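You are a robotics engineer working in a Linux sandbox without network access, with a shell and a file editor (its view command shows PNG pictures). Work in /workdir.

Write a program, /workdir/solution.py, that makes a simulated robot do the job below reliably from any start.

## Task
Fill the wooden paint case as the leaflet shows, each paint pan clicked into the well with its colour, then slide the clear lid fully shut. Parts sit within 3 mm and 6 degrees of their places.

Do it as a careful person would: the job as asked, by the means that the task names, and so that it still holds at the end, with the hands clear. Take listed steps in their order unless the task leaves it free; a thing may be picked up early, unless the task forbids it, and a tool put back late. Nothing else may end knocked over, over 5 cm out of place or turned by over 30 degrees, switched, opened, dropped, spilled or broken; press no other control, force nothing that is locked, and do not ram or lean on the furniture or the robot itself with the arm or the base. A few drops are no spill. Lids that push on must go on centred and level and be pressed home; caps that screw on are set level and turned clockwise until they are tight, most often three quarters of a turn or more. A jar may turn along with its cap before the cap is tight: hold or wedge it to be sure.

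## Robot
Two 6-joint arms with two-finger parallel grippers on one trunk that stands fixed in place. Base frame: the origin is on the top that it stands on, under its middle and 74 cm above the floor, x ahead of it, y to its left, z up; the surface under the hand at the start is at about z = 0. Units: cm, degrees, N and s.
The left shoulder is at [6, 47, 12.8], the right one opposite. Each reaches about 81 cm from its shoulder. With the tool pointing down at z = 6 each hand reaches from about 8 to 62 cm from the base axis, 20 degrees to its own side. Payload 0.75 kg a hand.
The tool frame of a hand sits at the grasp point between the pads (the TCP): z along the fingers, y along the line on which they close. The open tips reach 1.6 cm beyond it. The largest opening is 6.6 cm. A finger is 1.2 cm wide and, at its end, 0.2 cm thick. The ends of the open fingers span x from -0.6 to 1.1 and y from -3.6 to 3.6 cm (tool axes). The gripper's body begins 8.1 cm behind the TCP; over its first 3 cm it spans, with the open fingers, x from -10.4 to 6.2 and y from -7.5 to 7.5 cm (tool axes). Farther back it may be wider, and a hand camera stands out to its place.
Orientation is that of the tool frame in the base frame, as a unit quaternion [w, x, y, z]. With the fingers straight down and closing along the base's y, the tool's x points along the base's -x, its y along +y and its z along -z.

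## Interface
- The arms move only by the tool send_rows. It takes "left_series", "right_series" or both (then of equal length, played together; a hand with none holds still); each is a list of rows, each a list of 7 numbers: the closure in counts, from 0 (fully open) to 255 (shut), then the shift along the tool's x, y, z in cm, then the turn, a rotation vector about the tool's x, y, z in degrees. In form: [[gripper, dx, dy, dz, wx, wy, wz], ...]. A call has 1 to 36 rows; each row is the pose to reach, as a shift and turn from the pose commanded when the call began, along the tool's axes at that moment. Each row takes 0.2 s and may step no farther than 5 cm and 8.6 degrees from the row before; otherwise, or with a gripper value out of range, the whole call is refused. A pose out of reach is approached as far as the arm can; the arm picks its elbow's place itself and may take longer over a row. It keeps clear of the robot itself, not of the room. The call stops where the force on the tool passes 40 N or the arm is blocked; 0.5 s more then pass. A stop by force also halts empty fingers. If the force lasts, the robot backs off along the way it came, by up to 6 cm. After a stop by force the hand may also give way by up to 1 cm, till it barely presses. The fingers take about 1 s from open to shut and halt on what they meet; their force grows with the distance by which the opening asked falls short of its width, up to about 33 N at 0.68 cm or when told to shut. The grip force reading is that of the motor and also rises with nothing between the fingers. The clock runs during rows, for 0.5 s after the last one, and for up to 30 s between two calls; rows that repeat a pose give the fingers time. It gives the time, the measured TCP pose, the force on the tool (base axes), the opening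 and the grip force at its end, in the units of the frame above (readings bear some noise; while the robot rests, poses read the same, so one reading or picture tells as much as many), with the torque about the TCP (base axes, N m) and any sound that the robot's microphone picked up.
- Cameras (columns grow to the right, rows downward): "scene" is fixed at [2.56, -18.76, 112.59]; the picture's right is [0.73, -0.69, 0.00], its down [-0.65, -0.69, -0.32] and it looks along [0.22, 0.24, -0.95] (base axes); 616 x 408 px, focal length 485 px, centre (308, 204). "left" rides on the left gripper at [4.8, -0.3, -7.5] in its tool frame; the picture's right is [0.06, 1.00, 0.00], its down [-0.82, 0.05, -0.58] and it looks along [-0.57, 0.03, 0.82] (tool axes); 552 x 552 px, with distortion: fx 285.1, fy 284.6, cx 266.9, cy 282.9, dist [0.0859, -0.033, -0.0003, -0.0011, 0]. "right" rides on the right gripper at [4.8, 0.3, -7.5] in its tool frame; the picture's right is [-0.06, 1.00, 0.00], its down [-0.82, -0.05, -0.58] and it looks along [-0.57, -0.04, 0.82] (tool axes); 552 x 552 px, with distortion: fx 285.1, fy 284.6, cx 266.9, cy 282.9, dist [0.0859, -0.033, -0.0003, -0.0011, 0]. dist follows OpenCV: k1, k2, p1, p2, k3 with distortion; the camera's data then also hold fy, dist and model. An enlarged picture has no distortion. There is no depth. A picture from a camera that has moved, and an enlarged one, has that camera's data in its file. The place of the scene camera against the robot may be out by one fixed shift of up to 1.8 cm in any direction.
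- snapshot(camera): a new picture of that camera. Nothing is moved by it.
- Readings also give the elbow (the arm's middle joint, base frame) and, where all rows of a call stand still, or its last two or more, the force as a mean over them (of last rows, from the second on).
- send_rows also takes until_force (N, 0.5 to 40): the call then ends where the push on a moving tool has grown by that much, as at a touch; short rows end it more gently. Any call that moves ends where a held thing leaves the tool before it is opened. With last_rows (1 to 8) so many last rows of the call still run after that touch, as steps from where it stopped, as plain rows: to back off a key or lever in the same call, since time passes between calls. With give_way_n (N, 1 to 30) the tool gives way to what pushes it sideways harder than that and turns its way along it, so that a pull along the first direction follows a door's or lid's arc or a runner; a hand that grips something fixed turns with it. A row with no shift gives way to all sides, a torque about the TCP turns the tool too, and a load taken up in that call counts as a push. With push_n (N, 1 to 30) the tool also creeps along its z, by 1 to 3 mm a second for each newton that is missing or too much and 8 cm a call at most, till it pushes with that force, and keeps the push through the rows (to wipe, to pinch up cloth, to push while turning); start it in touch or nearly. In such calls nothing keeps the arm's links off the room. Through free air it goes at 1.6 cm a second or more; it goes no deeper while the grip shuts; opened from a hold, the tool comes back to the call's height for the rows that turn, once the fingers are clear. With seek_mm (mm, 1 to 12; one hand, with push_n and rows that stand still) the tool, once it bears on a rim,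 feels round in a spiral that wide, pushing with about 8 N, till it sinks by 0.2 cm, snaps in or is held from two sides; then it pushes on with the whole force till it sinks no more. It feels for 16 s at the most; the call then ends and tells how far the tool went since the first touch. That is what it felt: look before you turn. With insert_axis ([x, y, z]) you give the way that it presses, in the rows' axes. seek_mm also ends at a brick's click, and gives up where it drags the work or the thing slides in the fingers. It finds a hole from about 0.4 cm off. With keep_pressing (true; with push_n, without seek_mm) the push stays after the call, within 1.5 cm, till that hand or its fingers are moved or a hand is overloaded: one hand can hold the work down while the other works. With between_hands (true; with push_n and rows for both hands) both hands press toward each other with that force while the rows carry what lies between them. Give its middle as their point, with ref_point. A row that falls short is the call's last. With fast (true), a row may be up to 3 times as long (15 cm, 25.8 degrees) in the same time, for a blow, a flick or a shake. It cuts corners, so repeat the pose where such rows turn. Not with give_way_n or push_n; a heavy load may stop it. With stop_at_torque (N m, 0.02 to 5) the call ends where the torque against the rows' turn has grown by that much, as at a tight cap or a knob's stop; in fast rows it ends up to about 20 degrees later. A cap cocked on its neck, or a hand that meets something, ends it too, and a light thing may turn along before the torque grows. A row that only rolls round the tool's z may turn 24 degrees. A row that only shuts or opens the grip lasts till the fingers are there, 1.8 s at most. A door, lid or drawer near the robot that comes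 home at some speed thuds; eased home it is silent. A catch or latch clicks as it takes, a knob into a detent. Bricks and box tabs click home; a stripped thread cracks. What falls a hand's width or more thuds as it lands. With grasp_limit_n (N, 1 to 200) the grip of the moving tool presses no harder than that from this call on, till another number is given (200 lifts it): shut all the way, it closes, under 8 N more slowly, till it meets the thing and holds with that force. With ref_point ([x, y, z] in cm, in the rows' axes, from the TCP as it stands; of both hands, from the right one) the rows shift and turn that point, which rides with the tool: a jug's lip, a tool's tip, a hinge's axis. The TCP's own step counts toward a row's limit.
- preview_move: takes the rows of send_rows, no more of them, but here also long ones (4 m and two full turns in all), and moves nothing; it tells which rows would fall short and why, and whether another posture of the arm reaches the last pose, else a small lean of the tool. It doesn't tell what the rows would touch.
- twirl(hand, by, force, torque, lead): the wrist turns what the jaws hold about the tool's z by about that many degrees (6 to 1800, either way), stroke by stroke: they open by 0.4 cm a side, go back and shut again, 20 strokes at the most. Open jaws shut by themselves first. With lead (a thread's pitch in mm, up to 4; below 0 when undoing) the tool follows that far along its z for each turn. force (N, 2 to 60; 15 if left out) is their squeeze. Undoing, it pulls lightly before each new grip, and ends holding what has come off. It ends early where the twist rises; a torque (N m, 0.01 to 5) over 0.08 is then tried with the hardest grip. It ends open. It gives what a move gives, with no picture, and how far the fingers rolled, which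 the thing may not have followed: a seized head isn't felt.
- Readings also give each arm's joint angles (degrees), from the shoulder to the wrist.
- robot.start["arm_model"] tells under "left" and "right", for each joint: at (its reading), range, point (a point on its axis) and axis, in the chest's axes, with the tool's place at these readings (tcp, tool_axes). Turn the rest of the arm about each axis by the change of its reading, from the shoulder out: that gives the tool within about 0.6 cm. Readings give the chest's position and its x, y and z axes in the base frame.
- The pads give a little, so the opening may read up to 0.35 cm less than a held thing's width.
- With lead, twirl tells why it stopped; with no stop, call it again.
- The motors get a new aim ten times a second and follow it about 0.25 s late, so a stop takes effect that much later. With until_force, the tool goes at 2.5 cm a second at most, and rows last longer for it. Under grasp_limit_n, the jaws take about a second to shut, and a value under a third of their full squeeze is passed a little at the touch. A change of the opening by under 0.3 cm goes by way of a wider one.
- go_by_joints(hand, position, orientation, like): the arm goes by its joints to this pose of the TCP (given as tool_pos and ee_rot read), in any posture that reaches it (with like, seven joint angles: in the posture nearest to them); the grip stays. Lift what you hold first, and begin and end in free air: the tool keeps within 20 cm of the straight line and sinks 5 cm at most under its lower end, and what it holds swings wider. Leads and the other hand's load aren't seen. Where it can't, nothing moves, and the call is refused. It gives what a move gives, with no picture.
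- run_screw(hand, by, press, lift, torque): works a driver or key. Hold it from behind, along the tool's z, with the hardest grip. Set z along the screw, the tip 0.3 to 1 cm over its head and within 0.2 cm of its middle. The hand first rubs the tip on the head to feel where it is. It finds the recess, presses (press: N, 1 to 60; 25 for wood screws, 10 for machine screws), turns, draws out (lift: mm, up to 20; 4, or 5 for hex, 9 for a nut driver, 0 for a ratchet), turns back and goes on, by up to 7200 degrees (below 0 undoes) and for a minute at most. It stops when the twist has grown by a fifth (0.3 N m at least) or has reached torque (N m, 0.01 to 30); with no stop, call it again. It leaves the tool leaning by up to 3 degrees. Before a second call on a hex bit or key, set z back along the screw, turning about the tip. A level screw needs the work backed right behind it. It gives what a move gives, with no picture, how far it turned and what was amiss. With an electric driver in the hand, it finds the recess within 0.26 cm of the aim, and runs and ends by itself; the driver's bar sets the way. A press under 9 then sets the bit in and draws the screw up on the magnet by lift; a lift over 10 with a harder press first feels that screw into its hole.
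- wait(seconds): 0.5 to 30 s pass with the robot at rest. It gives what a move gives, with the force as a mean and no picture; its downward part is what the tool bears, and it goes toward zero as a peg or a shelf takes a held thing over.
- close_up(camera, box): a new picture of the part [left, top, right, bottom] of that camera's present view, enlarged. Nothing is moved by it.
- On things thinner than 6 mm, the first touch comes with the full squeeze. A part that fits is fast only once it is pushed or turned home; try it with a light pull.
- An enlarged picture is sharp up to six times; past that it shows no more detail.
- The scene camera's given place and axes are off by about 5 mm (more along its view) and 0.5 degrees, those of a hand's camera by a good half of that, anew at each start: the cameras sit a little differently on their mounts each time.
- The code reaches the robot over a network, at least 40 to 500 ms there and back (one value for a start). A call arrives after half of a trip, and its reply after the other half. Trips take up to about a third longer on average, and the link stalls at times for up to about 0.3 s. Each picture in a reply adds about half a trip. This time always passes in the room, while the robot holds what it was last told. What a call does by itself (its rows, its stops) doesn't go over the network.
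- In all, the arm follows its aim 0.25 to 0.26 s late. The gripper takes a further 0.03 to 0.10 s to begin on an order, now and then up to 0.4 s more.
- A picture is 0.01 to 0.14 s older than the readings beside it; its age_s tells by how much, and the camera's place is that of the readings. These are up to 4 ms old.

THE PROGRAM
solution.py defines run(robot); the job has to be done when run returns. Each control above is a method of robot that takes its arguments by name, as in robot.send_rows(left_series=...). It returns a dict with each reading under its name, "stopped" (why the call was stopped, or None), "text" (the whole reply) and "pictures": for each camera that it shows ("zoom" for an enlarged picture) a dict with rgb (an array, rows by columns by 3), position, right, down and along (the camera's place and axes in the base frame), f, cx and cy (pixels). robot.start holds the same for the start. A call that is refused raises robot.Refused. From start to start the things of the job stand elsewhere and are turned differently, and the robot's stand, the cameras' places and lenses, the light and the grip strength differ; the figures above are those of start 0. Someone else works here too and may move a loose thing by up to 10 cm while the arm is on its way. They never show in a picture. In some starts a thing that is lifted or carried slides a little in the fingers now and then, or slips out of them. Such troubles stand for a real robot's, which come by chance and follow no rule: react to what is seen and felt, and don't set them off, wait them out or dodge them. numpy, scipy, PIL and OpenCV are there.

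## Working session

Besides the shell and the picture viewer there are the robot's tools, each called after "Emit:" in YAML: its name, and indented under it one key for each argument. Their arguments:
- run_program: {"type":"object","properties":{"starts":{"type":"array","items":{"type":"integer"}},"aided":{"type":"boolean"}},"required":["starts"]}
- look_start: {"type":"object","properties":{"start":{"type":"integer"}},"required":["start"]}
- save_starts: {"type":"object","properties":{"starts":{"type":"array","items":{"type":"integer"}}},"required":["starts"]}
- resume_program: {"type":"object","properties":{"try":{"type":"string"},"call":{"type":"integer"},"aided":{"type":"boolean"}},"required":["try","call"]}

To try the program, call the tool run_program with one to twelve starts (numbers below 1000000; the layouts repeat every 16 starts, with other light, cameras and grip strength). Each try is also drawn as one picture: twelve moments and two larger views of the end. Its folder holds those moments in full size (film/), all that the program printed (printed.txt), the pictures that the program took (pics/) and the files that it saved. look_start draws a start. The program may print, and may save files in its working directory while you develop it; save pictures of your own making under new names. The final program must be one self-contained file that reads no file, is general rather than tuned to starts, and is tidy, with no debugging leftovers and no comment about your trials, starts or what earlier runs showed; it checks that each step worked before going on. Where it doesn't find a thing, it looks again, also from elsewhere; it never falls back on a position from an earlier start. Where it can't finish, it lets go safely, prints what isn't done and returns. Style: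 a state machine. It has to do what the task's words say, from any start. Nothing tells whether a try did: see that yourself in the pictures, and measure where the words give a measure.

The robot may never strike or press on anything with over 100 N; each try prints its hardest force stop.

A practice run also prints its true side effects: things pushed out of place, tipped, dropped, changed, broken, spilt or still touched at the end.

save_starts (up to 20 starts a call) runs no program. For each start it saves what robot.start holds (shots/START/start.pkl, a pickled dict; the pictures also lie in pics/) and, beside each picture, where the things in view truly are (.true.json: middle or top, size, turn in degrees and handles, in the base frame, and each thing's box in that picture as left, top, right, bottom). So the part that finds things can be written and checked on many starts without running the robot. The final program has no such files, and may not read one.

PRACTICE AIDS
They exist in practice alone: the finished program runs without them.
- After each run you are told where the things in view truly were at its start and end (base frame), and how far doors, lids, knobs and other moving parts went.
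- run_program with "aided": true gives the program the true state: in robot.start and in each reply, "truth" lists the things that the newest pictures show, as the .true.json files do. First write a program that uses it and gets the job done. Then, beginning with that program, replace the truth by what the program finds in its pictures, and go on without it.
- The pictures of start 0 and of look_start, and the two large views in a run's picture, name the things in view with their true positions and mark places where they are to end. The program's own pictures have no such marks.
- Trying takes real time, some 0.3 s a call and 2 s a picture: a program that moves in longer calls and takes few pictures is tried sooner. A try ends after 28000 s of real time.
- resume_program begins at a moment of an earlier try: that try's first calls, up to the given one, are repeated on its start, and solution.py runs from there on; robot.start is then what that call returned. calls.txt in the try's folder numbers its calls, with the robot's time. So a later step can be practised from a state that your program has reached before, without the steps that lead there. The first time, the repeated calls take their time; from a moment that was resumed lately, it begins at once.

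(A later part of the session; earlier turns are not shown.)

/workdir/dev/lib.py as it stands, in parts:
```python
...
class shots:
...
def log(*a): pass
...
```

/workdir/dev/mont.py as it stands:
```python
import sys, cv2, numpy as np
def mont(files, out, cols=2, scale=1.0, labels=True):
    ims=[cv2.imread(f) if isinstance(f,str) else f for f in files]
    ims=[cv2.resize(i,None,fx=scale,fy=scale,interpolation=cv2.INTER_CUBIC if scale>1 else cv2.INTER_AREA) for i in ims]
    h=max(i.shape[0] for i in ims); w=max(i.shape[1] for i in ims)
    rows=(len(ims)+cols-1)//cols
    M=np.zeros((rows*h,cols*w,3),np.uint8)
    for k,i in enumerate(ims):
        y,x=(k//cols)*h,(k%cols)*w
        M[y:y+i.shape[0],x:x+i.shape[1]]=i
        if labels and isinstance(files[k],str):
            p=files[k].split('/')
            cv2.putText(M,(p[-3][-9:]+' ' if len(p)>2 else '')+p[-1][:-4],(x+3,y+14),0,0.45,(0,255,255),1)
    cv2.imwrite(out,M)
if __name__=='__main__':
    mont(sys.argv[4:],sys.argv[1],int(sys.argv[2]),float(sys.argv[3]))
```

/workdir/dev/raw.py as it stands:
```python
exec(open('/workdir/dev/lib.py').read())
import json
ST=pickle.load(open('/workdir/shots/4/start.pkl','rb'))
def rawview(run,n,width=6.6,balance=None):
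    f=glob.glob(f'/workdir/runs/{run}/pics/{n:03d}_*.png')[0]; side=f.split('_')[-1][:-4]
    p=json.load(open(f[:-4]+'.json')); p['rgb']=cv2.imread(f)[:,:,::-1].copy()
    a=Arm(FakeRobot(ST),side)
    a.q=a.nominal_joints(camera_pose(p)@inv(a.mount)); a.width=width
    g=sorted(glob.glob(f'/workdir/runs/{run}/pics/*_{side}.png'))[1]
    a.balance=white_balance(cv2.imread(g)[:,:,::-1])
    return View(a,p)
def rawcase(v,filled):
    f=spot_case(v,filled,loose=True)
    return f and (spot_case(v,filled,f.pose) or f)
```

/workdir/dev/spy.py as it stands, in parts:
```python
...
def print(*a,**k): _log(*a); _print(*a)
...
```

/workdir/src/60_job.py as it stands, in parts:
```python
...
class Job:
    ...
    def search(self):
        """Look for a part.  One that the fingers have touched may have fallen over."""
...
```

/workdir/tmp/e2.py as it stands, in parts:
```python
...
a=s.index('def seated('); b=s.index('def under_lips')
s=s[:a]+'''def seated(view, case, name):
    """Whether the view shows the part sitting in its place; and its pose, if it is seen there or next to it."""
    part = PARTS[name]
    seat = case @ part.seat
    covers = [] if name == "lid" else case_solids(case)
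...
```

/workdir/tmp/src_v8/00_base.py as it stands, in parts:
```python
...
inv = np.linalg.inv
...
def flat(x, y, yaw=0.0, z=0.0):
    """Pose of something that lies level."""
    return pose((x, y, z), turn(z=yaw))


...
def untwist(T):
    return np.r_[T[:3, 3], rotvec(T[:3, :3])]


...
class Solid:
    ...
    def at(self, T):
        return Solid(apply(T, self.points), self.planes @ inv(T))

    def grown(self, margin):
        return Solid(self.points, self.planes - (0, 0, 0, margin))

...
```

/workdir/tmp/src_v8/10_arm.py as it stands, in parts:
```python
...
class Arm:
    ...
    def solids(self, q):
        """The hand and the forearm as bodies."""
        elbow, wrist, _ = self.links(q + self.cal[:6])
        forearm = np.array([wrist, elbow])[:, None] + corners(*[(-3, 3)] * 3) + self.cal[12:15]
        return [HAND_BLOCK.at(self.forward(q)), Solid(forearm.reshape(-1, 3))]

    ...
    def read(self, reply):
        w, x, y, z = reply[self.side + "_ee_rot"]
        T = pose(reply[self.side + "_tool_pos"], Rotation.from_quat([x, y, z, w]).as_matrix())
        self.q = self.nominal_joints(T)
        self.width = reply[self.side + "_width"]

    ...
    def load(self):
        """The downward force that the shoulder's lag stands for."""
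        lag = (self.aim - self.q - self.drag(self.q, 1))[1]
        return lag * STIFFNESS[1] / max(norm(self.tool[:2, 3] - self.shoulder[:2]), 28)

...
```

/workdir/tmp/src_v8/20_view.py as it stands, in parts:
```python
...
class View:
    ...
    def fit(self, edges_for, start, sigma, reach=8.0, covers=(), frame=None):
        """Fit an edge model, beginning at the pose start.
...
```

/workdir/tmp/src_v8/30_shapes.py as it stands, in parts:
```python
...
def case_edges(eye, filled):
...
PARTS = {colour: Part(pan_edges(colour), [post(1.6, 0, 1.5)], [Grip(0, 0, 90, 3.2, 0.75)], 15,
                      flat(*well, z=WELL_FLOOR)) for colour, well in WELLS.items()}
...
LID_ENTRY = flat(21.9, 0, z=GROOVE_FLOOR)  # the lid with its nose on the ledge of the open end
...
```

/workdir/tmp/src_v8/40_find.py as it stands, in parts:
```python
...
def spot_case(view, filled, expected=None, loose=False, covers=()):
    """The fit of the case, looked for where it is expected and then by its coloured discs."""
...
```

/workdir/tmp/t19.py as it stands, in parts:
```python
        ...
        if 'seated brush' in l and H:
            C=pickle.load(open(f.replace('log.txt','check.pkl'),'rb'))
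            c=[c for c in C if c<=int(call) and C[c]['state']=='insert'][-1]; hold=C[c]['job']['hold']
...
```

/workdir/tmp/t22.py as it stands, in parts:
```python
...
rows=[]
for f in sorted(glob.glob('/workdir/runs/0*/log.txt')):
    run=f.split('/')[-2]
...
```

Emit:
run_program:
  starts: [70,71,72,73,74,75,76,77,78,79,80,81]

```text
start 70: the program ran to its end; ended at 512 s after 356 calls; force stops 0; side effects: none; picture: runs/037_start70/film.png
truly, at the start (base frame, cm): wooden paint case middle [37.6, 5.3, 2.2], turned -99.0 degrees; mixing palette middle [9.5, -24.7, 0.8], turned 69.0 degrees; paint brush middle [21.1, -15.6, 0.6], turned -79.0 degrees; eraser middle [14.7, 5.4, 0.8], turned 99.0 degrees; clear sliding lid middle [35.3, -26.9, 1.1], turned -100.0 degrees; yellow paint pan middle [26.3, 35.9, 0.8], turned 132.0 degrees; orange paint pan middle [16.7, 27.6, 0.8], turned 74.0 degrees; red paint pan middle [31.1, 23.2, 0.8], turned -62.0 degrees; purple paint pan middle [3.0, 20.4, 0.8], turned 4.0 degrees; green paint pan middle [20.9, 7.2, 0.8], turned 175.0 degrees; leaflet middle [61.2, 6.9, 13.3], turned -89.0 degrees
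truly, at the end (base frame, cm): wooden paint case middle [37.6, 5.3, 2.2], turned -99.0 degrees; mixing palette middle [38.3, -2.6, 2.5], turned 81.0 degrees; paint brush middle [33.1, 8.9, 2.5], turned -99.0 degrees; eraser middle [31.6, -1.4, 2.5], turned 81.0 degrees; clear sliding lid middle [37.6, 4.9, 4.5], turned -99.0 degrees; yellow paint pan middle [43.1, 11.8, 2.5], turned 96.0 degrees; orange paint pan middle [42.3, 6.9, 2.5], turned -62.0 degrees; red paint pan middle [41.6, 2.0, 2.5], turned 123.0 degrees; purple paint pan middle [38.2, 12.6, 2.5], turned -6.0 degrees; blue paint pan middle [37.4, 7.7, 2.5], turned -143.0 degrees; green paint pan middle [36.6, 2.8, 2.5], turned -171.0 degrees; taped stock carton middle [63.5, -45.0, 6.5], turned -88.0 degrees
Trouble: the red is no longer where it was seen.
The case is filled and its lid is shut.

start 71: the program ran to its end; ended at 641 s after 377 calls; force stops 0; side effects: none; picture: runs/037_start71/film.png
truly, at the start (base frame, cm): wooden paint case middle [24.0, 4.0, 2.2], turned -90.0 degrees; mixing palette middle [-1.0, -22.0, 0.8], turned 11.0 degrees; paint brush middle [8.4, -10.8, 0.6], turned -78.0 degrees; eraser middle [1.5, -31.7, 0.8], turned -7.0 degrees; clear sliding lid middle [25.3, -25.3, 1.1], turned -83.0 degrees; yellow paint pan middle [11.6, 2.7, 0.8], turned 32.0 degrees; orange paint pan middle [37.3, 15.1, 0.8], turned -83.0 degrees; red paint pan middle [28.6, 32.0, 0.8], turned 147.0 degrees; purple paint pan middle [34.1, 22.4, 0.8], turned -63.0 degrees; blue paint pan middle [37.1, -4.8, 0.8], turned 93.0 degrees; green paint pan middle [19.5, 22.8, 0.8], turned 103.0 degrees; leaflet middle [51.3, 3.8, 13.3], turned -89.0 degrees
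truly, at the end (base frame, cm): wooden paint case middle [24.0, 3.9, 2.2], turned -90.0 degrees; mixing palette middle [25.9, -3.7, 2.5], turned -90.0 degrees; paint brush middle [19.1, 6.6, 2.5], turned -90.0 degrees; eraser middle [19.2, -3.5, 2.5], turned -90.0 degrees; clear sliding lid middle [24.0, 3.5, 4.5], turned -90.0 degrees; yellow paint pan middle [28.4, 11.2, 2.5], turned -57.0 degrees; orange paint pan middle [28.4, 6.2, 2.5], turned 96.0 degrees; red paint pan middle [28.4, 1.2, 2.5], turned 171.0 degrees; purple paint pan middle [23.4, 11.2, 2.5], turned -106.0 degrees; blue paint pan middle [23.4, 6.2, 2.5], turned 146.0 degrees; green paint pan middle [23.4, 1.2, 2.5], turned 126.0 degrees; taped stock carton middle [53.5, -45.0, 6.5], turned -88.0 degrees
Trouble: the case and the lid are not seen where they should be.
The case is filled and its lid is shut.

start 72: the program ran to its end; ended at 625 s after 373 calls; force stops 0; side effects: none; picture: runs/037_start72/film.png
truly, at the start (base frame, cm): wooden paint case middle [33.8, 3.2, 2.2], turned -78.0 degrees; mixing palette middle [12.8, -7.1, 0.8], turned 24.0 degrees; paint brush middle [13.5, 17.8, 0.6], turned 86.0 degrees; eraser middle [8.1, -24.3, 0.8], turned 6.0 degrees; clear sliding lid middle [28.7, -28.3, 1.1], turned -164.0 degrees; yellow paint pan middle [24.4, 32.2, 0.8], turned -56.0 degrees; orange paint pan middle [43.2, 24.2, 0.8], turned 110.0 degrees; red paint pan middle [31.3, 38.8, 0.8], turned 81.0 degrees; purple paint pan middle [13.3, 6.2, 0.8], turned -122.0 degrees; blue paint pan middle [8.1, 27.1, 0.8], turned -66.0 degrees; green paint pan middle [36.2, 29.6, 0.8], turned 45.0 degrees; leaflet middle [59.8, -1.1, 13.3], turned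 -94.0 degrees
truly, at the end (base frame, cm): wooden paint case middle [33.8, 3.2, 2.2], turned -78.0 degrees; mixing palette middle [37.2, -4.0, 2.5], turned -78.0 degrees; paint brush middle [28.6, 4.9, 2.6], turned -78.0 degrees; eraser middle [30.6, -5.2, 2.5], turned -79.0 degrees; clear sliding lid middle [34.0, 2.7, 4.5], turned -78.0 degrees; yellow paint pan middle [36.7, 11.2, 2.5], turned -99.0 degrees; orange paint pan middle [37.7, 6.3, 2.5], turned 117.0 degrees; red paint pan middle [38.7, 1.4, 2.5], turned 126.0 degrees; purple paint pan middle [31.8, 10.2, 2.5], turned -127.0 degrees; blue paint pan middle [32.8, 5.3, 2.5], turned -17.0 degrees; green paint pan middle [33.8, 0.4, 2.5], turned 30.0 degrees; taped stock carton middle [63.5, -45.0, 6.5], turned -88.0 degrees
The case is filled and its lid is shut.

start 73: the program ran to its end; ended at 541 s after 365 calls; force stops 0; side effects: none; picture: runs/037_start73/film.png
truly, at the start (base frame, cm): wooden paint case middle [36.9, 3.0, 2.2], turned -101.0 degrees; mixing palette middle [19.0, 5.0, 0.8], turned -97.0 degrees; paint brush middle [11.6, 17.7, 0.6], turned 94.0 degrees; eraser middle [13.7, -1.9, 0.8], turned 66.0 degrees; clear sliding lid middle [29.9, -33.0, 1.1], turned 168.0 degrees; yellow paint pan middle [28.8, 24.0, 0.8], turned 64.0 degrees; orange paint pan middle [45.3, 22.1, 0.8], turned -89.0 degrees; red paint pan middle [21.6, 12.5, 0.8], turned -5.0 degrees; purple paint pan middle [35.4, 26.7, 0.8], turned -3.0 degrees; blue paint pan middle [22.9, 24.6, 0.8], turned 94.0 degrees; green paint pan middle [37.2, 34.0, 0.8], turned -32.0 degrees; leaflet middle [60.6, 3.0, 13.3], turned -93.0 degrees
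truly, at the end (base frame, cm): wooden paint case middle [36.9, 3.0, 2.2], turned -101.0 degrees; mixing palette middle [37.4, -4.8, 2.5], turned -100.0 degrees; paint brush middle [32.5, 6.6, 2.5], turned -101.0 degrees; eraser middle [30.7, -3.5, 2.5], turned 80.0 degrees; clear sliding lid middle [36.9, 2.6, 4.5], turned -101.0 degrees; yellow paint pan middle [42.6, 9.4, 2.5], turned 12.0 degrees; orange paint pan middle [41.7, 4.5, 2.5], turned -51.0 degrees; red paint pan middle [40.7, -0.4, 2.5], turned 41.0 degrees; purple paint pan middle [37.7, 10.3, 2.5], turned -71.0 degrees; blue paint pan middle [36.7, 5.4, 2.5], turned 96.0 degrees; green paint pan middle [35.8, 0.5, 2.5], turned -54.0 degrees; taped stock carton middle [63.5, -45.0, 6.5], turned -88.0 degrees
The case is filled and its lid is shut.

start 74: the program ran to its end; ended at 553 s after 389 calls; force stops 0; side effects: none; picture: runs/037_start74/film.png
truly, at the start (base frame, cm): wooden paint case middle [35.3, 0.5, 2.2], turned -92.0 degrees; mixing palette middle [11.7, -5.0, 0.8], turned -127.0 degrees; paint brush middle [22.8, 22.8, 0.6], turned -9.0 degrees; eraser middle [20.3, -22.7, 0.8], turned -148.0 degrees; clear sliding lid middle [38.3, -26.3, 1.1], turned -111.0 degrees; yellow paint pan middle [18.8, 28.5, 0.8], turned 95.0 degrees; orange paint pan middle [14.8, 12.5, 0.8], turned 4.0 degrees; red paint pan middle [36.5, 18.7, 0.8], turned 43.0 degrees; purple paint pan middle [34.1, 25.7, 0.8], turned 64.0 degrees; blue paint pan middle [40.5, 32.2, 0.8], turned 10.0 degrees; green paint pan middle [45.0, 19.7, 0.8], turned 121.0 degrees; leaflet middle [60.7, 10.5, 13.3], turned -89.0 degrees
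truly, at the end (base frame, cm): wooden paint case middle [35.3, 0.5, 2.2], turned -92.0 degrees; mixing palette middle [37.0, -7.2, 2.5], turned -92.0 degrees; paint brush middle [30.5, 3.4, 2.5], turned -92.0 degrees; eraser middle [30.3, -6.7, 2.5], turned -92.0 degrees; clear sliding lid middle [35.3, 0.1, 4.5], turned -92.0 degrees; yellow paint pan middle [40.0, 7.7, 2.5], turned 56.0 degrees; orange paint pan middle [39.8, 2.7, 2.5], turned 44.0 degrees; red paint pan middle [39.6, -2.3, 2.5], turned 4.0 degrees; purple paint pan middle [35.0, 7.8, 2.5], turned 17.0 degrees; blue paint pan middle [34.8, 2.8, 2.5], turned -15.0 degrees; green paint pan middle [34.6, -2.2, 2.5], turned 99.0 degrees; taped stock carton middle [63.5, -45.0, 6.5], turned -88.0 degrees
Trouble: the fingers did not close on the red.
The case is filled and its lid is shut.

start 75: the program ran to its end; ended at 615 s after 381 calls; force stops 0; side effects: none; picture: runs/037_start75/film.png
truly, at the start (base frame, cm): wooden paint case middle [36.3, 5.0, 2.2], turned -89.0 degrees; mixing palette middle [23.3, 4.8, 0.8], turned 7.0 degrees; paint brush middle [13.5, -4.8, 0.6], turned 93.0 degrees; clear sliding lid middle [32.8, -25.0, 1.1], turned -129.0 degrees; yellow paint pan middle [21.0, 32.0, 0.8], turned -89.0 degrees; orange paint pan middle [4.7, 10.5, 0.8], turned -91.0 degrees; red paint pan middle [48.4, 21.4, 0.8], turned -18.0 degrees; purple paint pan middle [41.1, 23.0, 0.8], turned -135.0 degrees; blue paint pan middle [19.4, 19.7, 0.8], turned -166.0 degrees; green paint pan middle [21.7, 26.9, 0.8], turned -166.0 degrees; leaflet middle [60.6, -4.6, 13.3], turned -89.0 degrees
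truly, at the end (base frame, cm): wooden paint case middle [36.3, 5.0, 2.2], turned -89.0 degrees; mixing palette middle [38.3, -2.6, 2.5], turned 91.0 degrees; paint brush middle [31.3, 7.7, 2.5], turned -89.0 degrees; eraser middle [31.6, -2.5, 2.5], turned 91.0 degrees; clear sliding lid middle [36.3, 4.6, 4.5], turned -89.0 degrees; yellow paint pan middle [40.6, 12.4, 2.5], turned -134.0 degrees; orange paint pan middle [40.7, 7.4, 2.5], turned -143.0 degrees; red paint pan middle [40.8, 2.4, 2.5], turned 22.0 degrees; purple paint pan middle [35.6, 12.3, 2.5], turned 166.0 degrees; blue paint pan middle [35.7, 7.3, 2.5], turned -145.0 degrees; green paint pan middle [35.8, 2.3, 2.5], turned -160.0 degrees; taped stock carton middle [63.5, -45.0, 6.5], turned -88.0 degrees
The case is filled and its lid is shut.

start 76: the program ran to its end; ended at 489 s after 368 calls; force stops 0; side effects: none; picture: runs/037_start76/film.png
truly, at the start (base frame, cm): wooden paint case middle [34.0, 4.0, 2.2], turned -90.0 degrees; mixing palette middle [4.8, -14.8, 0.8], turned 141.0 degrees; paint brush middle [23.0, -6.0, 0.6], turned -91.0 degrees; eraser middle [17.3, -7.3, 0.8], turned 34.0 degrees; clear sliding lid middle [40.8, -25.5, 1.1], turned -87.0 degrees; yellow paint pan middle [31.4, 32.7, 0.8], turned -44.0 degrees; orange paint pan middle [13.2, 9.2, 0.8], turned -142.0 degrees; red paint pan middle [30.8, 25.8, 0.8], turned -38.0 degrees; purple paint pan middle [17.6, 3.5, 0.8], turned 100.0 degrees; blue paint pan middle [46.6, 4.2, 0.8], turned -146.0 degrees; green paint pan middle [22.4, 21.3, 0.8], turned 124.0 degrees; leaflet middle [61.2, 5.2, 13.3], turned -91.0 degrees
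truly, at the end (base frame, cm): wooden paint case middle [34.0, 9.7, 2.2], turned -90.0 degrees; mixing palette middle [35.8, 2.0, 2.5], turned 90.0 degrees; paint brush middle [29.0, 12.3, 2.5], turned -90.0 degrees; eraser middle [29.0, 2.1, 2.5], turned 90.0 degrees; clear sliding lid middle [34.0, 9.2, 4.5], turned -90.0 degrees; yellow paint pan middle [38.4, 17.0, 2.5], turned -9.0 degrees; orange paint pan middle [38.4, 12.0, 2.5], turned -78.0 degrees; red paint pan middle [38.4, 7.0, 2.5], turned -3.0 degrees; purple paint pan middle [33.4, 17.0, 2.5], turned 100.0 degrees; blue paint pan middle [33.4, 12.0, 2.5], turned -7.0 degrees; green paint pan middle [33.4, 7.0, 2.5], turned 116.0 degrees; taped stock carton middle [63.5, -45.0, 6.5], turned -88.0 degrees
The case is filled and its lid is shut.

start 77: the program ran to its end; ended at 870 s after 482 calls; force stops 0; side effects: none; picture: runs/037_start77/film.png
truly, at the start (base frame, cm): wooden paint case middle [30.8, 10.9, 2.2], turned -4.0 degrees; mixing palette middle [7.0, -12.9, 0.8], turned 99.0 degrees; paint brush middle [10.5, 13.1, 0.6], turned 27.0 degrees; eraser middle [9.2, -1.2, 0.8], turned 98.0 degrees; clear sliding lid middle [30.0, -30.5, 1.1], turned 161.0 degrees; yellow paint pan middle [22.5, 42.9, 0.8], turned -47.0 degrees; orange paint pan middle [31.3, 37.9, 0.8], turned -150.0 degrees; purple paint pan middle [22.5, -7.3, 0.8], turned 109.0 degrees; blue paint pan middle [10.1, 22.7, 0.8], turned -1.0 degrees; green paint pan middle [37.4, 31.8, 0.8], turned 20.0 degrees; leaflet middle [55.5, 6.2, 13.3], turned -86.0 degrees
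truly, at the end (base frame, cm): wooden paint case middle [28.6, -0.1, 2.2], turned -67.0 degrees; mixing palette middle [33.4, -6.5, 2.5], turned -67.0 degrees; paint brush middle [23.0, 0.5, 2.5], turned -67.0 degrees; eraser middle [27.1, -9.0, 2.5], turned 113.0 degrees; clear sliding lid middle [28.8, -0.5, 4.5], turned -67.0 degrees; orange paint pan middle [31.7, 3.7, 2.5], turned 90.0 degrees; red paint pan middle [33.7, -0.9, 2.5], turned -16.0 degrees; blue paint pan middle [27.1, 1.7, 2.5], turned -37.0 degrees; green paint pan middle [29.1, -2.9, 2.5], turned -72.0 degrees; taped stock carton middle [58.5, -40.0, 6.5], turned -88.0 degrees; taped stock carton middle [58.5, -75.0, 5.5], turned -92.0 degrees
The case is filled and its lid is shut.

start 78: the program ran to its end; ended at 726 s after 391 calls; force stops 0; side effects: none; picture: runs/037_start78/film.png
truly, at the start (base frame, cm): wooden paint case middle [37.1, -5.6, 2.2], turned -75.0 degrees; mixing palette middle [22.9, -36.9, 0.8], turned 93.0 degrees; paint brush middle [18.9, -9.3, 0.6], turned -98.0 degrees; eraser middle [16.2, -24.3, 0.8], turned -20.0 degrees; clear sliding lid middle [40.0, -32.6, 1.1], turned -91.0 degrees; yellow paint pan middle [6.8, 13.5, 0.8], turned -74.0 degrees; orange paint pan middle [17.4, 10.9, 0.8], turned 129.0 degrees; red paint pan middle [29.9, 21.0, 0.8], turned 36.0 degrees; purple paint pan middle [12.9, -7.8, 0.8], turned -143.0 degrees; blue paint pan middle [37.5, 15.3, 0.8], turned 153.0 degrees; green paint pan middle [38.0, 29.7, 0.8], turned -133.0 degrees; leaflet middle [60.2, -4.7, 13.3], turned -91.0 degrees
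truly, at the end (base frame, cm): wooden paint case middle [37.1, -5.0, 2.2], turned -84.0 degrees; mixing palette middle [39.8, -12.5, 2.5], turned 96.0 degrees; paint brush middle [31.9, -2.8, 2.5], turned -84.0 degrees; eraser middle [33.1, -13.0, 2.5], turned 96.0 degrees; clear sliding lid middle [37.2, -5.5, 4.5], turned -84.0 degrees; yellow paint pan middle [40.6, 2.7, 2.5], turned 9.0 degrees; orange paint pan middle [41.2, -2.3, 2.5], turned 51.0 degrees; red paint pan middle [41.7, -7.2, 2.5], turned -47.0 degrees; purple paint pan middle [35.7, 2.2, 2.5], turned -143.0 degrees; blue paint pan middle [36.2, -2.8, 2.5], turned 120.0 degrees; green paint pan middle [36.7, -7.8, 2.5], turned 135.0 degrees; taped stock carton middle [63.5, -55.0, 6.5], turned -88.0 degrees
The case is filled and its lid is shut.

start 79: the program ran to its end; ended at 648 s after 384 calls; force stops 0; side effects: none; picture: runs/037_start79/film.png
truly, at the start (base frame, cm): wooden paint case middle [33.7, 4.0, 2.2], turned -91.0 degrees; mixing palette middle [18.7, -25.0, 0.8], turned -160.0 degrees; paint brush middle [20.9, 7.2, 0.6], turned -86.0 degrees; eraser middle [9.3, -5.8, 0.8], turned 43.0 degrees; clear sliding lid middle [36.6, -22.2, 1.1], turned -94.0 degrees; yellow paint pan middle [34.9, 23.7, 0.8], turned 134.0 degrees; orange paint pan middle [24.4, 24.4, 0.8], turned -150.0 degrees; red paint pan middle [41.1, 25.9, 0.8], turned -42.0 degrees; purple paint pan middle [48.2, 32.5, 0.8], turned 148.0 degrees; blue paint pan middle [25.1, 40.6, 0.8], turned -178.0 degrees; green paint pan middle [13.0, 8.3, 0.8], turned 101.0 degrees; leaflet middle [59.4, -2.0, 13.3], turned -94.0 degrees
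truly, at the end (base frame, cm): wooden paint case middle [33.7, 3.9, 2.2], turned -91.0 degrees; mixing palette middle [35.5, -3.8, 2.5], turned -90.0 degrees; paint brush middle [28.8, 6.8, 2.5], turned -90.0 degrees; eraser middle [28.7, -3.6, 2.5], turned 89.0 degrees; clear sliding lid middle [33.7, 3.5, 4.5], turned -91.0 degrees; orange paint pan middle [38.1, 6.2, 2.5], turned -100.0 degrees; red paint pan middle [38.1, 1.2, 2.5], turned -39.0 degrees; purple paint pan middle [33.2, 11.2, 2.5], turned 90.0 degrees; blue paint pan middle [33.1, 6.2, 2.5], turned 157.0 degrees; green paint pan middle [33.1, 1.2, 2.5], turned 128.0 degrees; taped stock carton middle [63.5, -45.0, 6.5], turned -88.0 degrees
Trouble: the fingers did not close on the yellow.
The case is filled and its lid is shut.

start 80: the program ran to its end; ended at 683 s after 446 calls; force stops 0; side effects: none; picture: runs/037_start80/film.png
truly, at the start (base frame, cm): wooden paint case middle [37.6, 20.8, 2.2], turned 89.0 degrees; mixing palette middle [28.3, 1.2, 0.8], turned 92.0 degrees; paint brush middle [16.3, 4.4, 0.6], turned 91.0 degrees; eraser middle [11.9, -12.7, 0.8], turned -67.0 degrees; clear sliding lid middle [34.1, -29.5, 1.1], turned 77.0 degrees; yellow paint pan middle [58.4, 33.3, 0.8], turned 155.0 degrees; orange paint pan middle [17.4, 40.8, 0.8], turned 179.0 degrees; red paint pan middle [20.2, 33.6, 0.8], turned 61.0 degrees; purple paint pan middle [15.8, 20.7, 0.8], turned -42.0 degrees; blue paint pan middle [37.2, 38.9, 0.8], turned -159.0 degrees; green paint pan middle [24.2, 23.5, 0.8], turned -110.0 degrees; taped stock carton middle [63.5, -40.0, 6.5], turned -88.0 degrees; taped stock carton middle [63.5, -75.0, 5.5], turned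 -92.0 degrees
truly, at the end (base frame, cm): wooden paint case middle [37.7, 20.8, 2.2], turned 89.0 degrees; mixing palette middle [35.9, 28.5, 2.5], turned 89.0 degrees; paint brush middle [42.6, 18.0, 2.5], turned 89.0 degrees; eraser middle [42.7, 28.2, 2.5], turned -91.0 degrees; clear sliding lid middle [37.7, 21.2, 4.5], turned 89.0 degrees; yellow paint pan middle [33.1, 13.6, 2.5], turned 151.0 degrees; orange paint pan middle [33.2, 18.6, 2.5], turned 169.0 degrees; red paint pan middle [33.3, 23.6, 2.5], turned 87.0 degrees; purple paint pan middle [38.1, 13.5, 2.5], turned -68.0 degrees; blue paint pan middle [38.2, 18.5, 2.5], turned 163.0 degrees; green paint pan middle [38.3, 23.5, 2.5], turned -112.0 degrees; taped stock carton middle [63.5, -40.0, 6.5], turned -88.0 degrees
The case is filled and its lid is shut.

start 81: the program ran to its end; ended at 711 s after 499 calls; force stops 0; side effects: none; picture: runs/037_start81/film.png
truly, at the start (base frame, cm): wooden paint case middle [36.3, -0.8, 2.2], turned -5.0 degrees; mixing palette middle [11.4, -22.6, 0.8], turned 45.0 degrees; paint brush middle [17.8, 6.7, 0.6], turned -95.0 degrees; eraser middle [18.8, -9.4, 0.8], turned 165.0 degrees; clear sliding lid middle [34.9, -31.1, 1.1], turned -137.0 degrees; yellow paint pan middle [34.1, 19.9, 0.8], turned 162.0 degrees; orange paint pan middle [31.5, 26.3, 0.8], turned -87.0 degrees; red paint pan middle [25.4, 14.4, 0.8], turned -68.0 degrees; purple paint pan middle [42.0, 37.2, 0.8], turned -133.0 degrees; green paint pan middle [16.2, 17.7, 0.8], turned -113.0 degrees; leaflet middle [60.8, 2.5, 13.3], turned -92.0 degrees
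truly, at the end (base frame, cm): wooden paint case middle [25.5, -8.5, 2.2], turned -55.0 degrees; mixing palette middle [31.6, -13.7, 2.5], turned 125.0 degrees; paint brush middle [20.0, -9.0, 2.5], turned -55.0 degrees; eraser middle [26.0, -17.5, 2.5], turned 125.0 degrees; clear sliding lid middle [25.8, -8.8, 4.5], turned -55.0 degrees; yellow paint pan middle [24.9, 0.0, 2.5], turned 108.0 degrees; orange paint pan middle [27.8, -4.1, 2.5], turned -178.0 degrees; red paint pan middle [30.7, -8.2, 2.5], turned 3.0 degrees; purple paint pan middle [20.8, -2.9, 2.5], turned 168.0 degrees; blue paint pan middle [23.7, -7.0, 2.5], turned -26.0 degrees; green paint pan middle [26.6, -11.1, 2.5], turned -168.0 degrees; taped stock carton middle [63.5, -45.0, 6.5], turned -88.0 degrees
Trouble: the brush does not sit in its place.
The case is filled and its lid is shut.
```

```bash
cd /workdir; ls runs/037_start77 runs/037_start77/film | head -30; python3 - <<'E'
import glob,cv2,numpy as np
ims=[]
for s in range(70,82):
    f=sorted(glob.glob(f'/workdir/runs/037_start{s}/pics/*.png'),key=lambda f:int(f.split('/')[-1].split('_')[0]))
    f=[x for x in f if 'scene' not in x][-1]
    im=cv2.imread(f); im=cv2.resize(im[:460,46:506],(400,400),interpolation=cv2.INTER_AREA); cv2.putText(im,str(s),(5,22),0,.8,(0,0,255),2); ims.append(im)
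cv2.imwrite('/workdir/tmp/a.png',np.vstack([np.hstack(ims[i:i+4]) for i in (0,4,8)]))
E
```

```text
runs/037_start77:
calls.txt
film
film.png
pics
printed.txt
solution.py

runs/037_start77/film:
00_0s.png
01_31s.png
02_74s.png
03_102s.png
04_159s.png
05_222s.png
06_276s.png
07_378s.png
08_472s.png
09_584s.png
10_807s.png
11_870s.png
```

View /workdir/tmp/a.png

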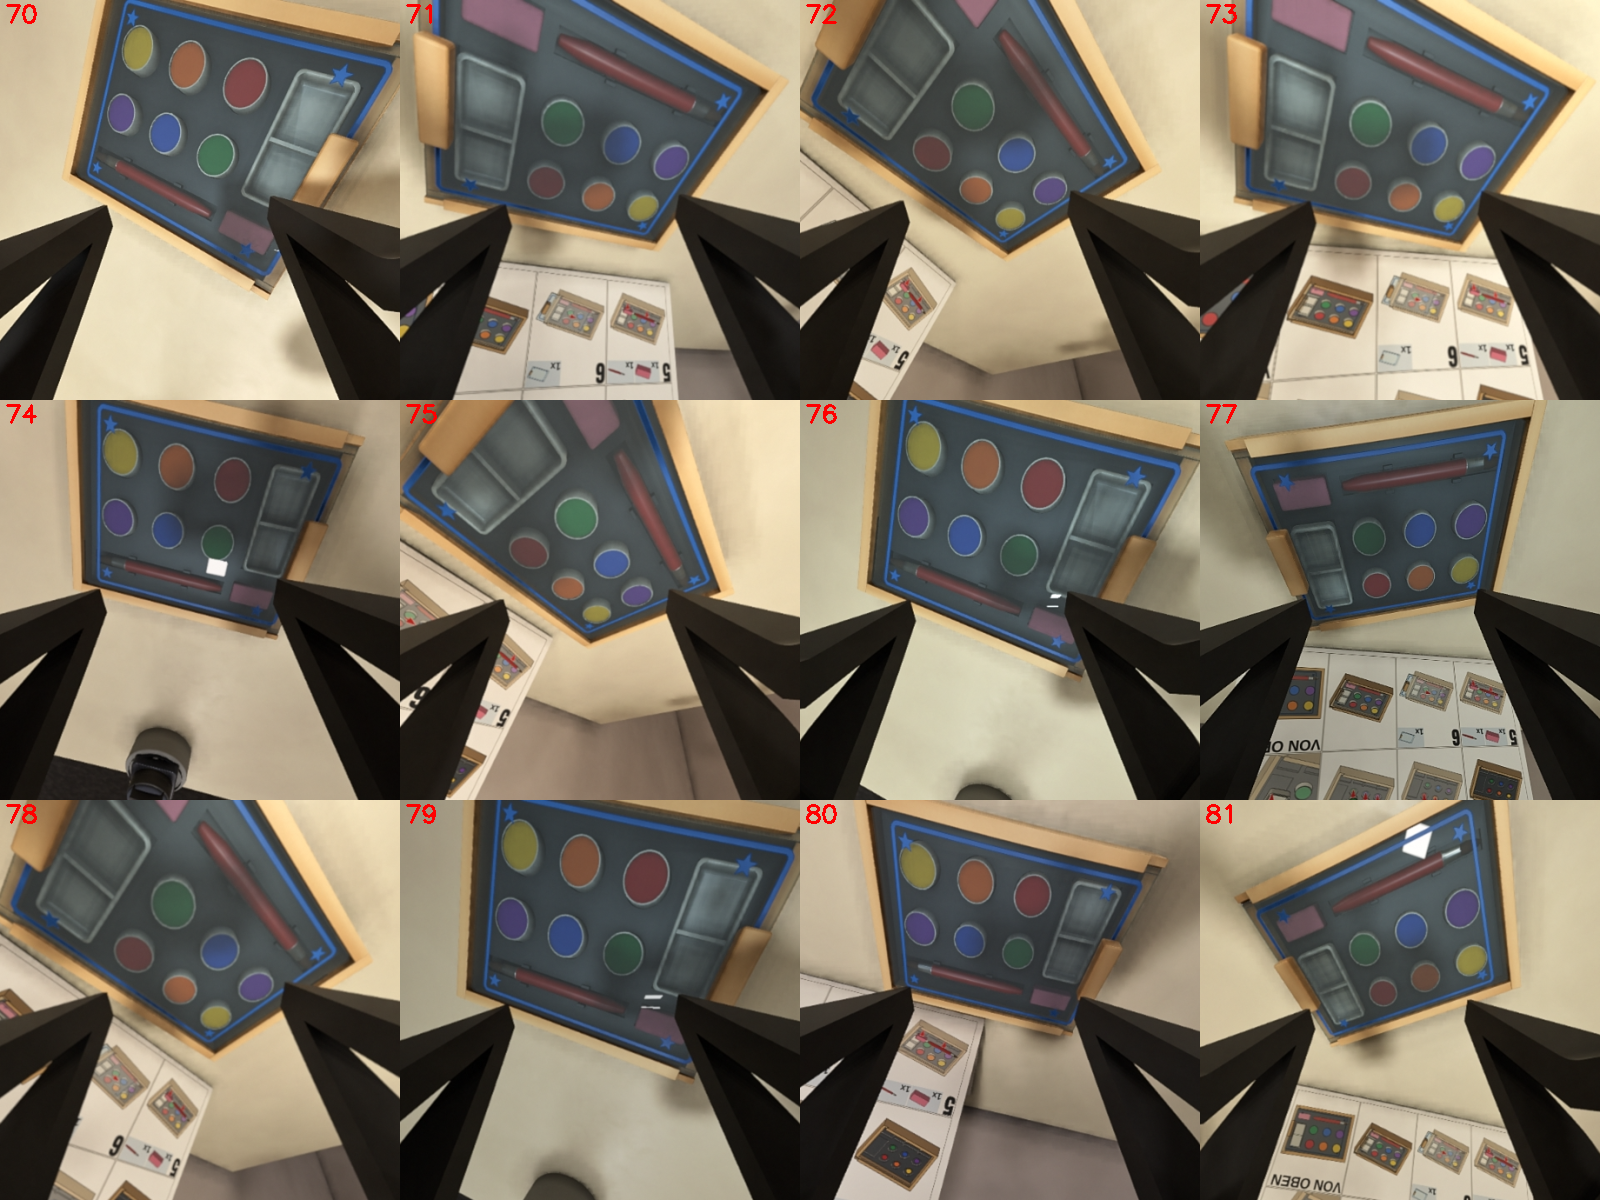

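```bash
cd /workdir && cat tmp/m.py; tail -62 runs/037_start71/calls.txt | cut -c1-110 | awk '{printf "%s | ", $0} END{print ""}' | cut -c1-3000; ls runs/037_start71/pics | grep png | tail -24 | tr '\n' ' '
```

```text
import sys,glob,cv2,numpy as np
run,a,b=sys.argv[1],int(sys.argv[2]),int(sys.argv[3]); sc=float(sys.argv[4]) if len(sys.argv)>4 else 0.6
fs=[f for f in sorted(glob.glob(f'/workdir/runs/{run}/pics/*.png')) if a<=int(f.split('/')[-1].split('_')[0])<=b]
ims=[]
for f in fs:
    im=cv2.resize(cv2.imread(f),None,fx=sc,fy=sc,interpolation=cv2.INTER_AREA); cv2.putText(im,f.split('/')[-1][:-4],(4,im.shape[0]-8),0,.6,(0,255,255),2); ims.append(im)
cols=min(len(ims),int(2000/ims[0].shape[1])); ims+=[np.zeros_like(ims[0])]*(-len(ims)%cols)
cv2.imwrite('/workdir/tmp/a.png',np.vstack([np.hstack(ims[i:i+cols]) for i in range(0,len(ims),cols)]))
316 527.9 s send_rows | 317 529.3 s send_rows | 318 531.2 s send_rows | 319 533.1 s send_rows | 320 533.5 s snapshot | 321 537.1 s send_rows | 322 537.4 s snapshot | 323 541.3 s send_rows | 324 541.7 s snapshot | 325 543.5 s send_rows | 326 545.2 s send_rows | 327 546.2 s send_rows | 328 547.3 s send_rows | 329 548.9 s send_rows | 330 550.8 s send_rows | 331 551.1 s snapshot | 332 553.1 s send_rows | 333 553.5 s snapshot | 334 558.5 s send_rows | 335 558.9 s snapshot | 336 560.6 s send_rows | 337 561.0 s snapshot | 338 562.3 s send_rows | 339 563.3 s send_rows | 340 563.7 s snapshot | 341 565.5 s send_rows | 342 565.9 s snapshot | 343 568.4 s send_rows | 344 568.8 s snapshot | 345 572.0 s send_rows | 346 572.3 s snapshot | 347 573.7 s go_by_joints | 348 574.8 s go_by_joints | 349 578.5 s send_rows | 350 580.1 s send_rows | 351 585.0 s send_rows | 352 591.2 s send_rows | 353 591.6 s snapshot | 354 592.2 s snapshot | 355 598.0 s send_rows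 | 356 598.4 s snapshot | 357 603.1 s send_rows | 358 603.5 s snapshot | 359 605.3 s send_rows | 360 605.7 s snapshot | 361 607.4 s send_rows | 362 607.8 s snapshot | 363 610.3 s send_rows | 364 610.6 s snapshot | 365 613.8 s send_rows | 366 614.2 s snapshot | 367 616.0 s send_rows | 368 620.4 s send_rows | 369 623.8 s send_rows | 370 627.1 s send_rows | 371 628.4 s send_rows | 372 630.0 s send_rows | 373 631.9 s send_rows | 374 634.1 s send_rows | 375 634.6 s snapshot | 376 636.1 s send_rows | 377 640.4 s send_rows | 
331_right.png 333_right.png 341_right.png 343_right.png 361_right.png 363_right.png 365_right.png 372_right.png 374_right.png 376_left.png 378_left.png 382_left.png 384_left.png 386_left.png 388_left.png 395_right.png 396_right.png 399_right.png 401_left.png 403_left.png 405_left.png 407_left.png 409_left.png 419_right.png 
```

```bash
cd /workdir && python3 tmp/m.py 037_start71 384 388 0.9 && cat > tmp/t24.py <<'E'
exec(open('/workdir/dev/raw.py').read())
filled=set(PARTS)-{'lid'}
prev=None
for n in (376,378,382,384,386,388,401,403,405,407,409):
    v=rawview('037_start71',n)
    c=spot_case(v,filled,prev) if prev is not None else rawcase(v,filled)
    if c: prev=c.pose
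    f=v.fit(lambda eye: case_edges(eye, filled),prev,[0.6, 0.6, 0.07, 0.25, 0.25, 3],9)
    print(n,c and (untwist(c.pose),round(c.score,2),c.count),round(f.score,2),f.count)
E
python3 tmp/t24.py
```

```text
Traceback (most recent call last):
ValueError: not enough values to unpack (expected 2, got 0)

During handling of the above exception, another exception occurred:

Traceback (most recent call last):
  File "/workdir/tmp/t24.py", line 8, in <module>
    f=v.fit(lambda eye: case_edges(eye, filled),prev,[0.6, 0.6, 0.07, 0.25, 0.25, 3],9)
  File "<string>", line 688, in fit
numpy.linalg.LinAlgError: 0-dimensional array given. Array must be at least two-dimensional
```

View /workdir/tmp/a.png

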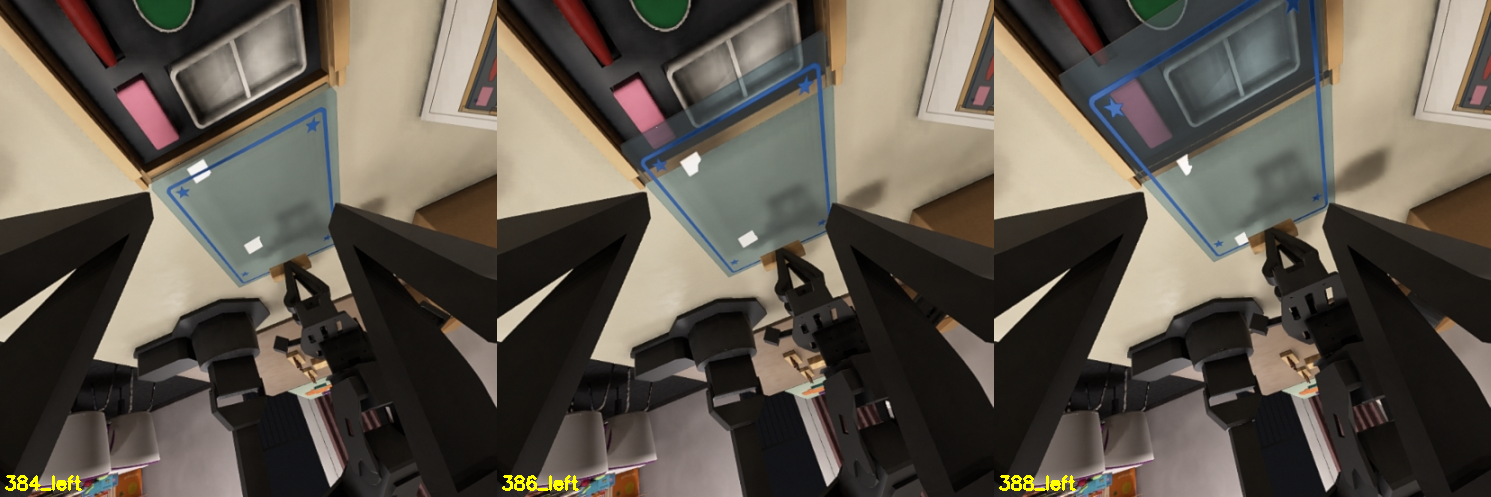

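```bash
cd /workdir && cat > tmp/t24.py <<'E'
exec(open('/workdir/dev/raw.py').read())
filled=set(PARTS)-{'lid'}
for grp in ((376,378,382,384,386,388),(401,403,405,407,409)):
  prev=None
  for n in grp:
    v=rawview('037_start71',n)
    E=lambda eye: case_edges(eye, filled)
    if prev is None:
        prev=max((v.fit(E,flat(24+dx,3.9+dy,-90,dz),[1.5,1.5,2,4,4,5],14) for dx in (-2,-1,0,1,2) for dy in (-2,-1,0,1,2) for dz in (-1,0,1)),key=lambda f:f.score).pose
    parts=[s.at(prev@PARTS[k].seat).grown(-.25) for k in filled for s in PARTS[k].solids]
    f=v.fit(E,prev,[0.6, 0.6, 0.07, 0.25, 0.25, 3],9,parts)
    print(n,untwist(f.pose),round(f.score,2),f.count); prev=f.pose
E
python3 tmp/t24.py; grep -h "watch case" runs/03[1-6]*/log.txt runs/029*/log.txt runs/028*/log.txt | sed -E 's/.*np.float64\(([0-9.]+)\), ([0-9]+)\).*/\1 \2/' | sort -n | head -8
```

```text
376 [ 23.16   4.64   0.3   -1.7    1.91 -87.46] 0.92 208
378 [ 23.17   4.64   0.31  -1.7    1.82 -87.52] 0.93 205
382 [ 23.18   4.64   0.31  -1.75   1.82 -87.48] 0.86 191
384 [ 23.18   4.64   0.3   -1.76   1.86 -87.49] 0.92 203
386 [ 23.14   4.64   0.32  -1.73   1.94 -87.39] 0.86 189
388 [ 23.14   4.67   0.33  -1.77   1.95 -87.49] 0.66 145
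401 [ 22.98   4.65   0.23  -1.68   1.67 -87.38] 0.97 248
403 [ 22.98   4.64   0.23  -1.78   1.66 -87.38] 0.96 244
405 [ 22.96   4.67   0.21  -1.77   1.72 -87.42] 0.97 245
407 [ 22.96   4.65   0.22  -1.85   1.62 -87.42] 0.89 223
409 [ 22.99   4.66   0.23  -1.8    1.67 -87.41] 0.71 174
0.65 170
0.68 154
0.69 151
0.71 162
0.71 165
0.72 164
0.72 210
0.73 171
```

```bash
cd /workdir && cat > tmp/t25.py <<'E'
exec(open('/workdir/dev/lib.py').read())
import re
filled=set(PARTS)-{'lid'}
for f in sorted(glob.glob('/workdir/runs/0*/log.txt')):
    run=f.split('/')[-2]
    if int(run[:3])<28: continue
    L=open(f).read().split('\n'); C=pickle.load(open(f.replace('log.txt','check.pkl'),'rb'))
    for l in L:
        m=re.search(r'/(\d+) watch case .*np.float64\(([0-9.]+)\), (\d+)\) lid',l)
        if not m or float(m[2])>0.76: continue
        call=int(m[1]); S=shots(run); k=max(c for c in S if c<=call); v=S[k]
        c=min(c for c in C if c>=call); case=C[c]['scene']['case']
        lid=[PARTS['lid'].solids[0].at(case@LID_ENTRY@flat(-7.5,0))]
        parts=[s.at(case@PARTS[k].seat).grown(-.25) for k in filled for s in PARTS[k].solids]
        out=[]
        for cov in ([],lid):
            for dx in (0,1.5,3):
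                g=v.fit(lambda eye: case_edges(eye, filled),case@flat(dx,0),[0.6, 0.6, 0.07, 0.25, 0.25, 3],9,parts+cov)
                out.append('%.2f/%d/%.1f'%(g.score,g.count,(inv(case)@g.pose)[0,3]))
        print(run,call,m[2],m[3],*out)
E
python3 tmp/t25.py
```

```text
028_start43 376 0.73 193 0.74/195/0.0 0.40/121/1.4 0.31/107/3.0 0.98/105/-0.0 0.93/98/0.0 0.66/94/3.4
028_start44 369 0.76 172 0.76/171/0.0 0.37/101/1.6 0.33/102/3.0 0.91/70/0.0 0.79/72/1.5 0.72/71/3.0
028_start47 396 0.65 170 0.66/171/0.0 0.38/114/1.5 0.28/98/3.0 0.97/103/-0.0 0.93/98/0.0 0.63/84/3.4
028_start51 357 0.69 151 0.69/152/-0.0 0.40/108/1.6 0.27/82/3.0 1.00/75/-0.0 0.75/65/1.1 0.73/74/3.0
028_start53 350 0.74 208 0.74/207/0.0 0.45/136/0.7 0.30/108/3.0 0.97/107/-0.0 0.98/108/-0.0 0.64/96/3.6
029_start17 484 0.74 167 0.74/168/0.0 0.36/99/1.5 0.31/97/3.1 0.87/68/0.0 0.74/68/1.5 0.67/68/3.0
029_start17 487 0.68 154 0.68/154/-0.0 0.27/74/1.6 0.28/85/3.0 0.87/68/-0.0 0.70/65/1.5 0.63/64/3.0
029_start31 372 0.73 200 0.73/202/-0.0 0.39/119/0.9 0.36/113/3.0 0.98/108/-0.0 0.78/93/1.0 0.64/90/3.2
029_start44 363 0.76 172 0.75/170/0.0 0.43/112/1.0 0.32/99/3.0 0.79/62/-0.0 0.73/67/1.5 0.69/70/3.0
029_start45 457 0.71 165 0.71/164/0.1 0.44/111/0.8 0.29/93/2.8 0.70/47/-0.0 0.60/49/1.5 0.56/54/3.0
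029_start45 460 0.71 162 0.70/161/0.0 0.34/89/1.0 0.19/61/3.0 0.71/47/-0.0 0.60/49/1.5 0.51/49/3.0
031_start65 405 0.72 210 0.73/211/0.0 0.50/164/1.7 0.36/132/3.0 0.91/113/0.0 0.90/112/0.0 0.63/92/3.1
035_start17 557 0.74 173 0.75/175/0.0 0.37/100/1.6 0.31/97/3.0 1.00/83/0.0 0.80/70/0.4 0.70/75/2.9
035_start17 560 0.73 171 0.73/171/0.0 0.29/79/1.5 0.26/83/3.0 1.00/82/-0.0 0.77/68/1.0 0.67/73/3.0
035_start65 535 0.76 175 0.76/175/0.0 0.50/138/1.6 0.30/97/3.0 0.82/56/-0.0 0.76/63/1.5 0.62/61/3.0
035_start65 538 0.72 164 0.71/163/-0.0 0.25/67/1.4 0.22/70/3.0 0.84/57/-0.0 0.70/58/1.5 0.64/63/3.0
```

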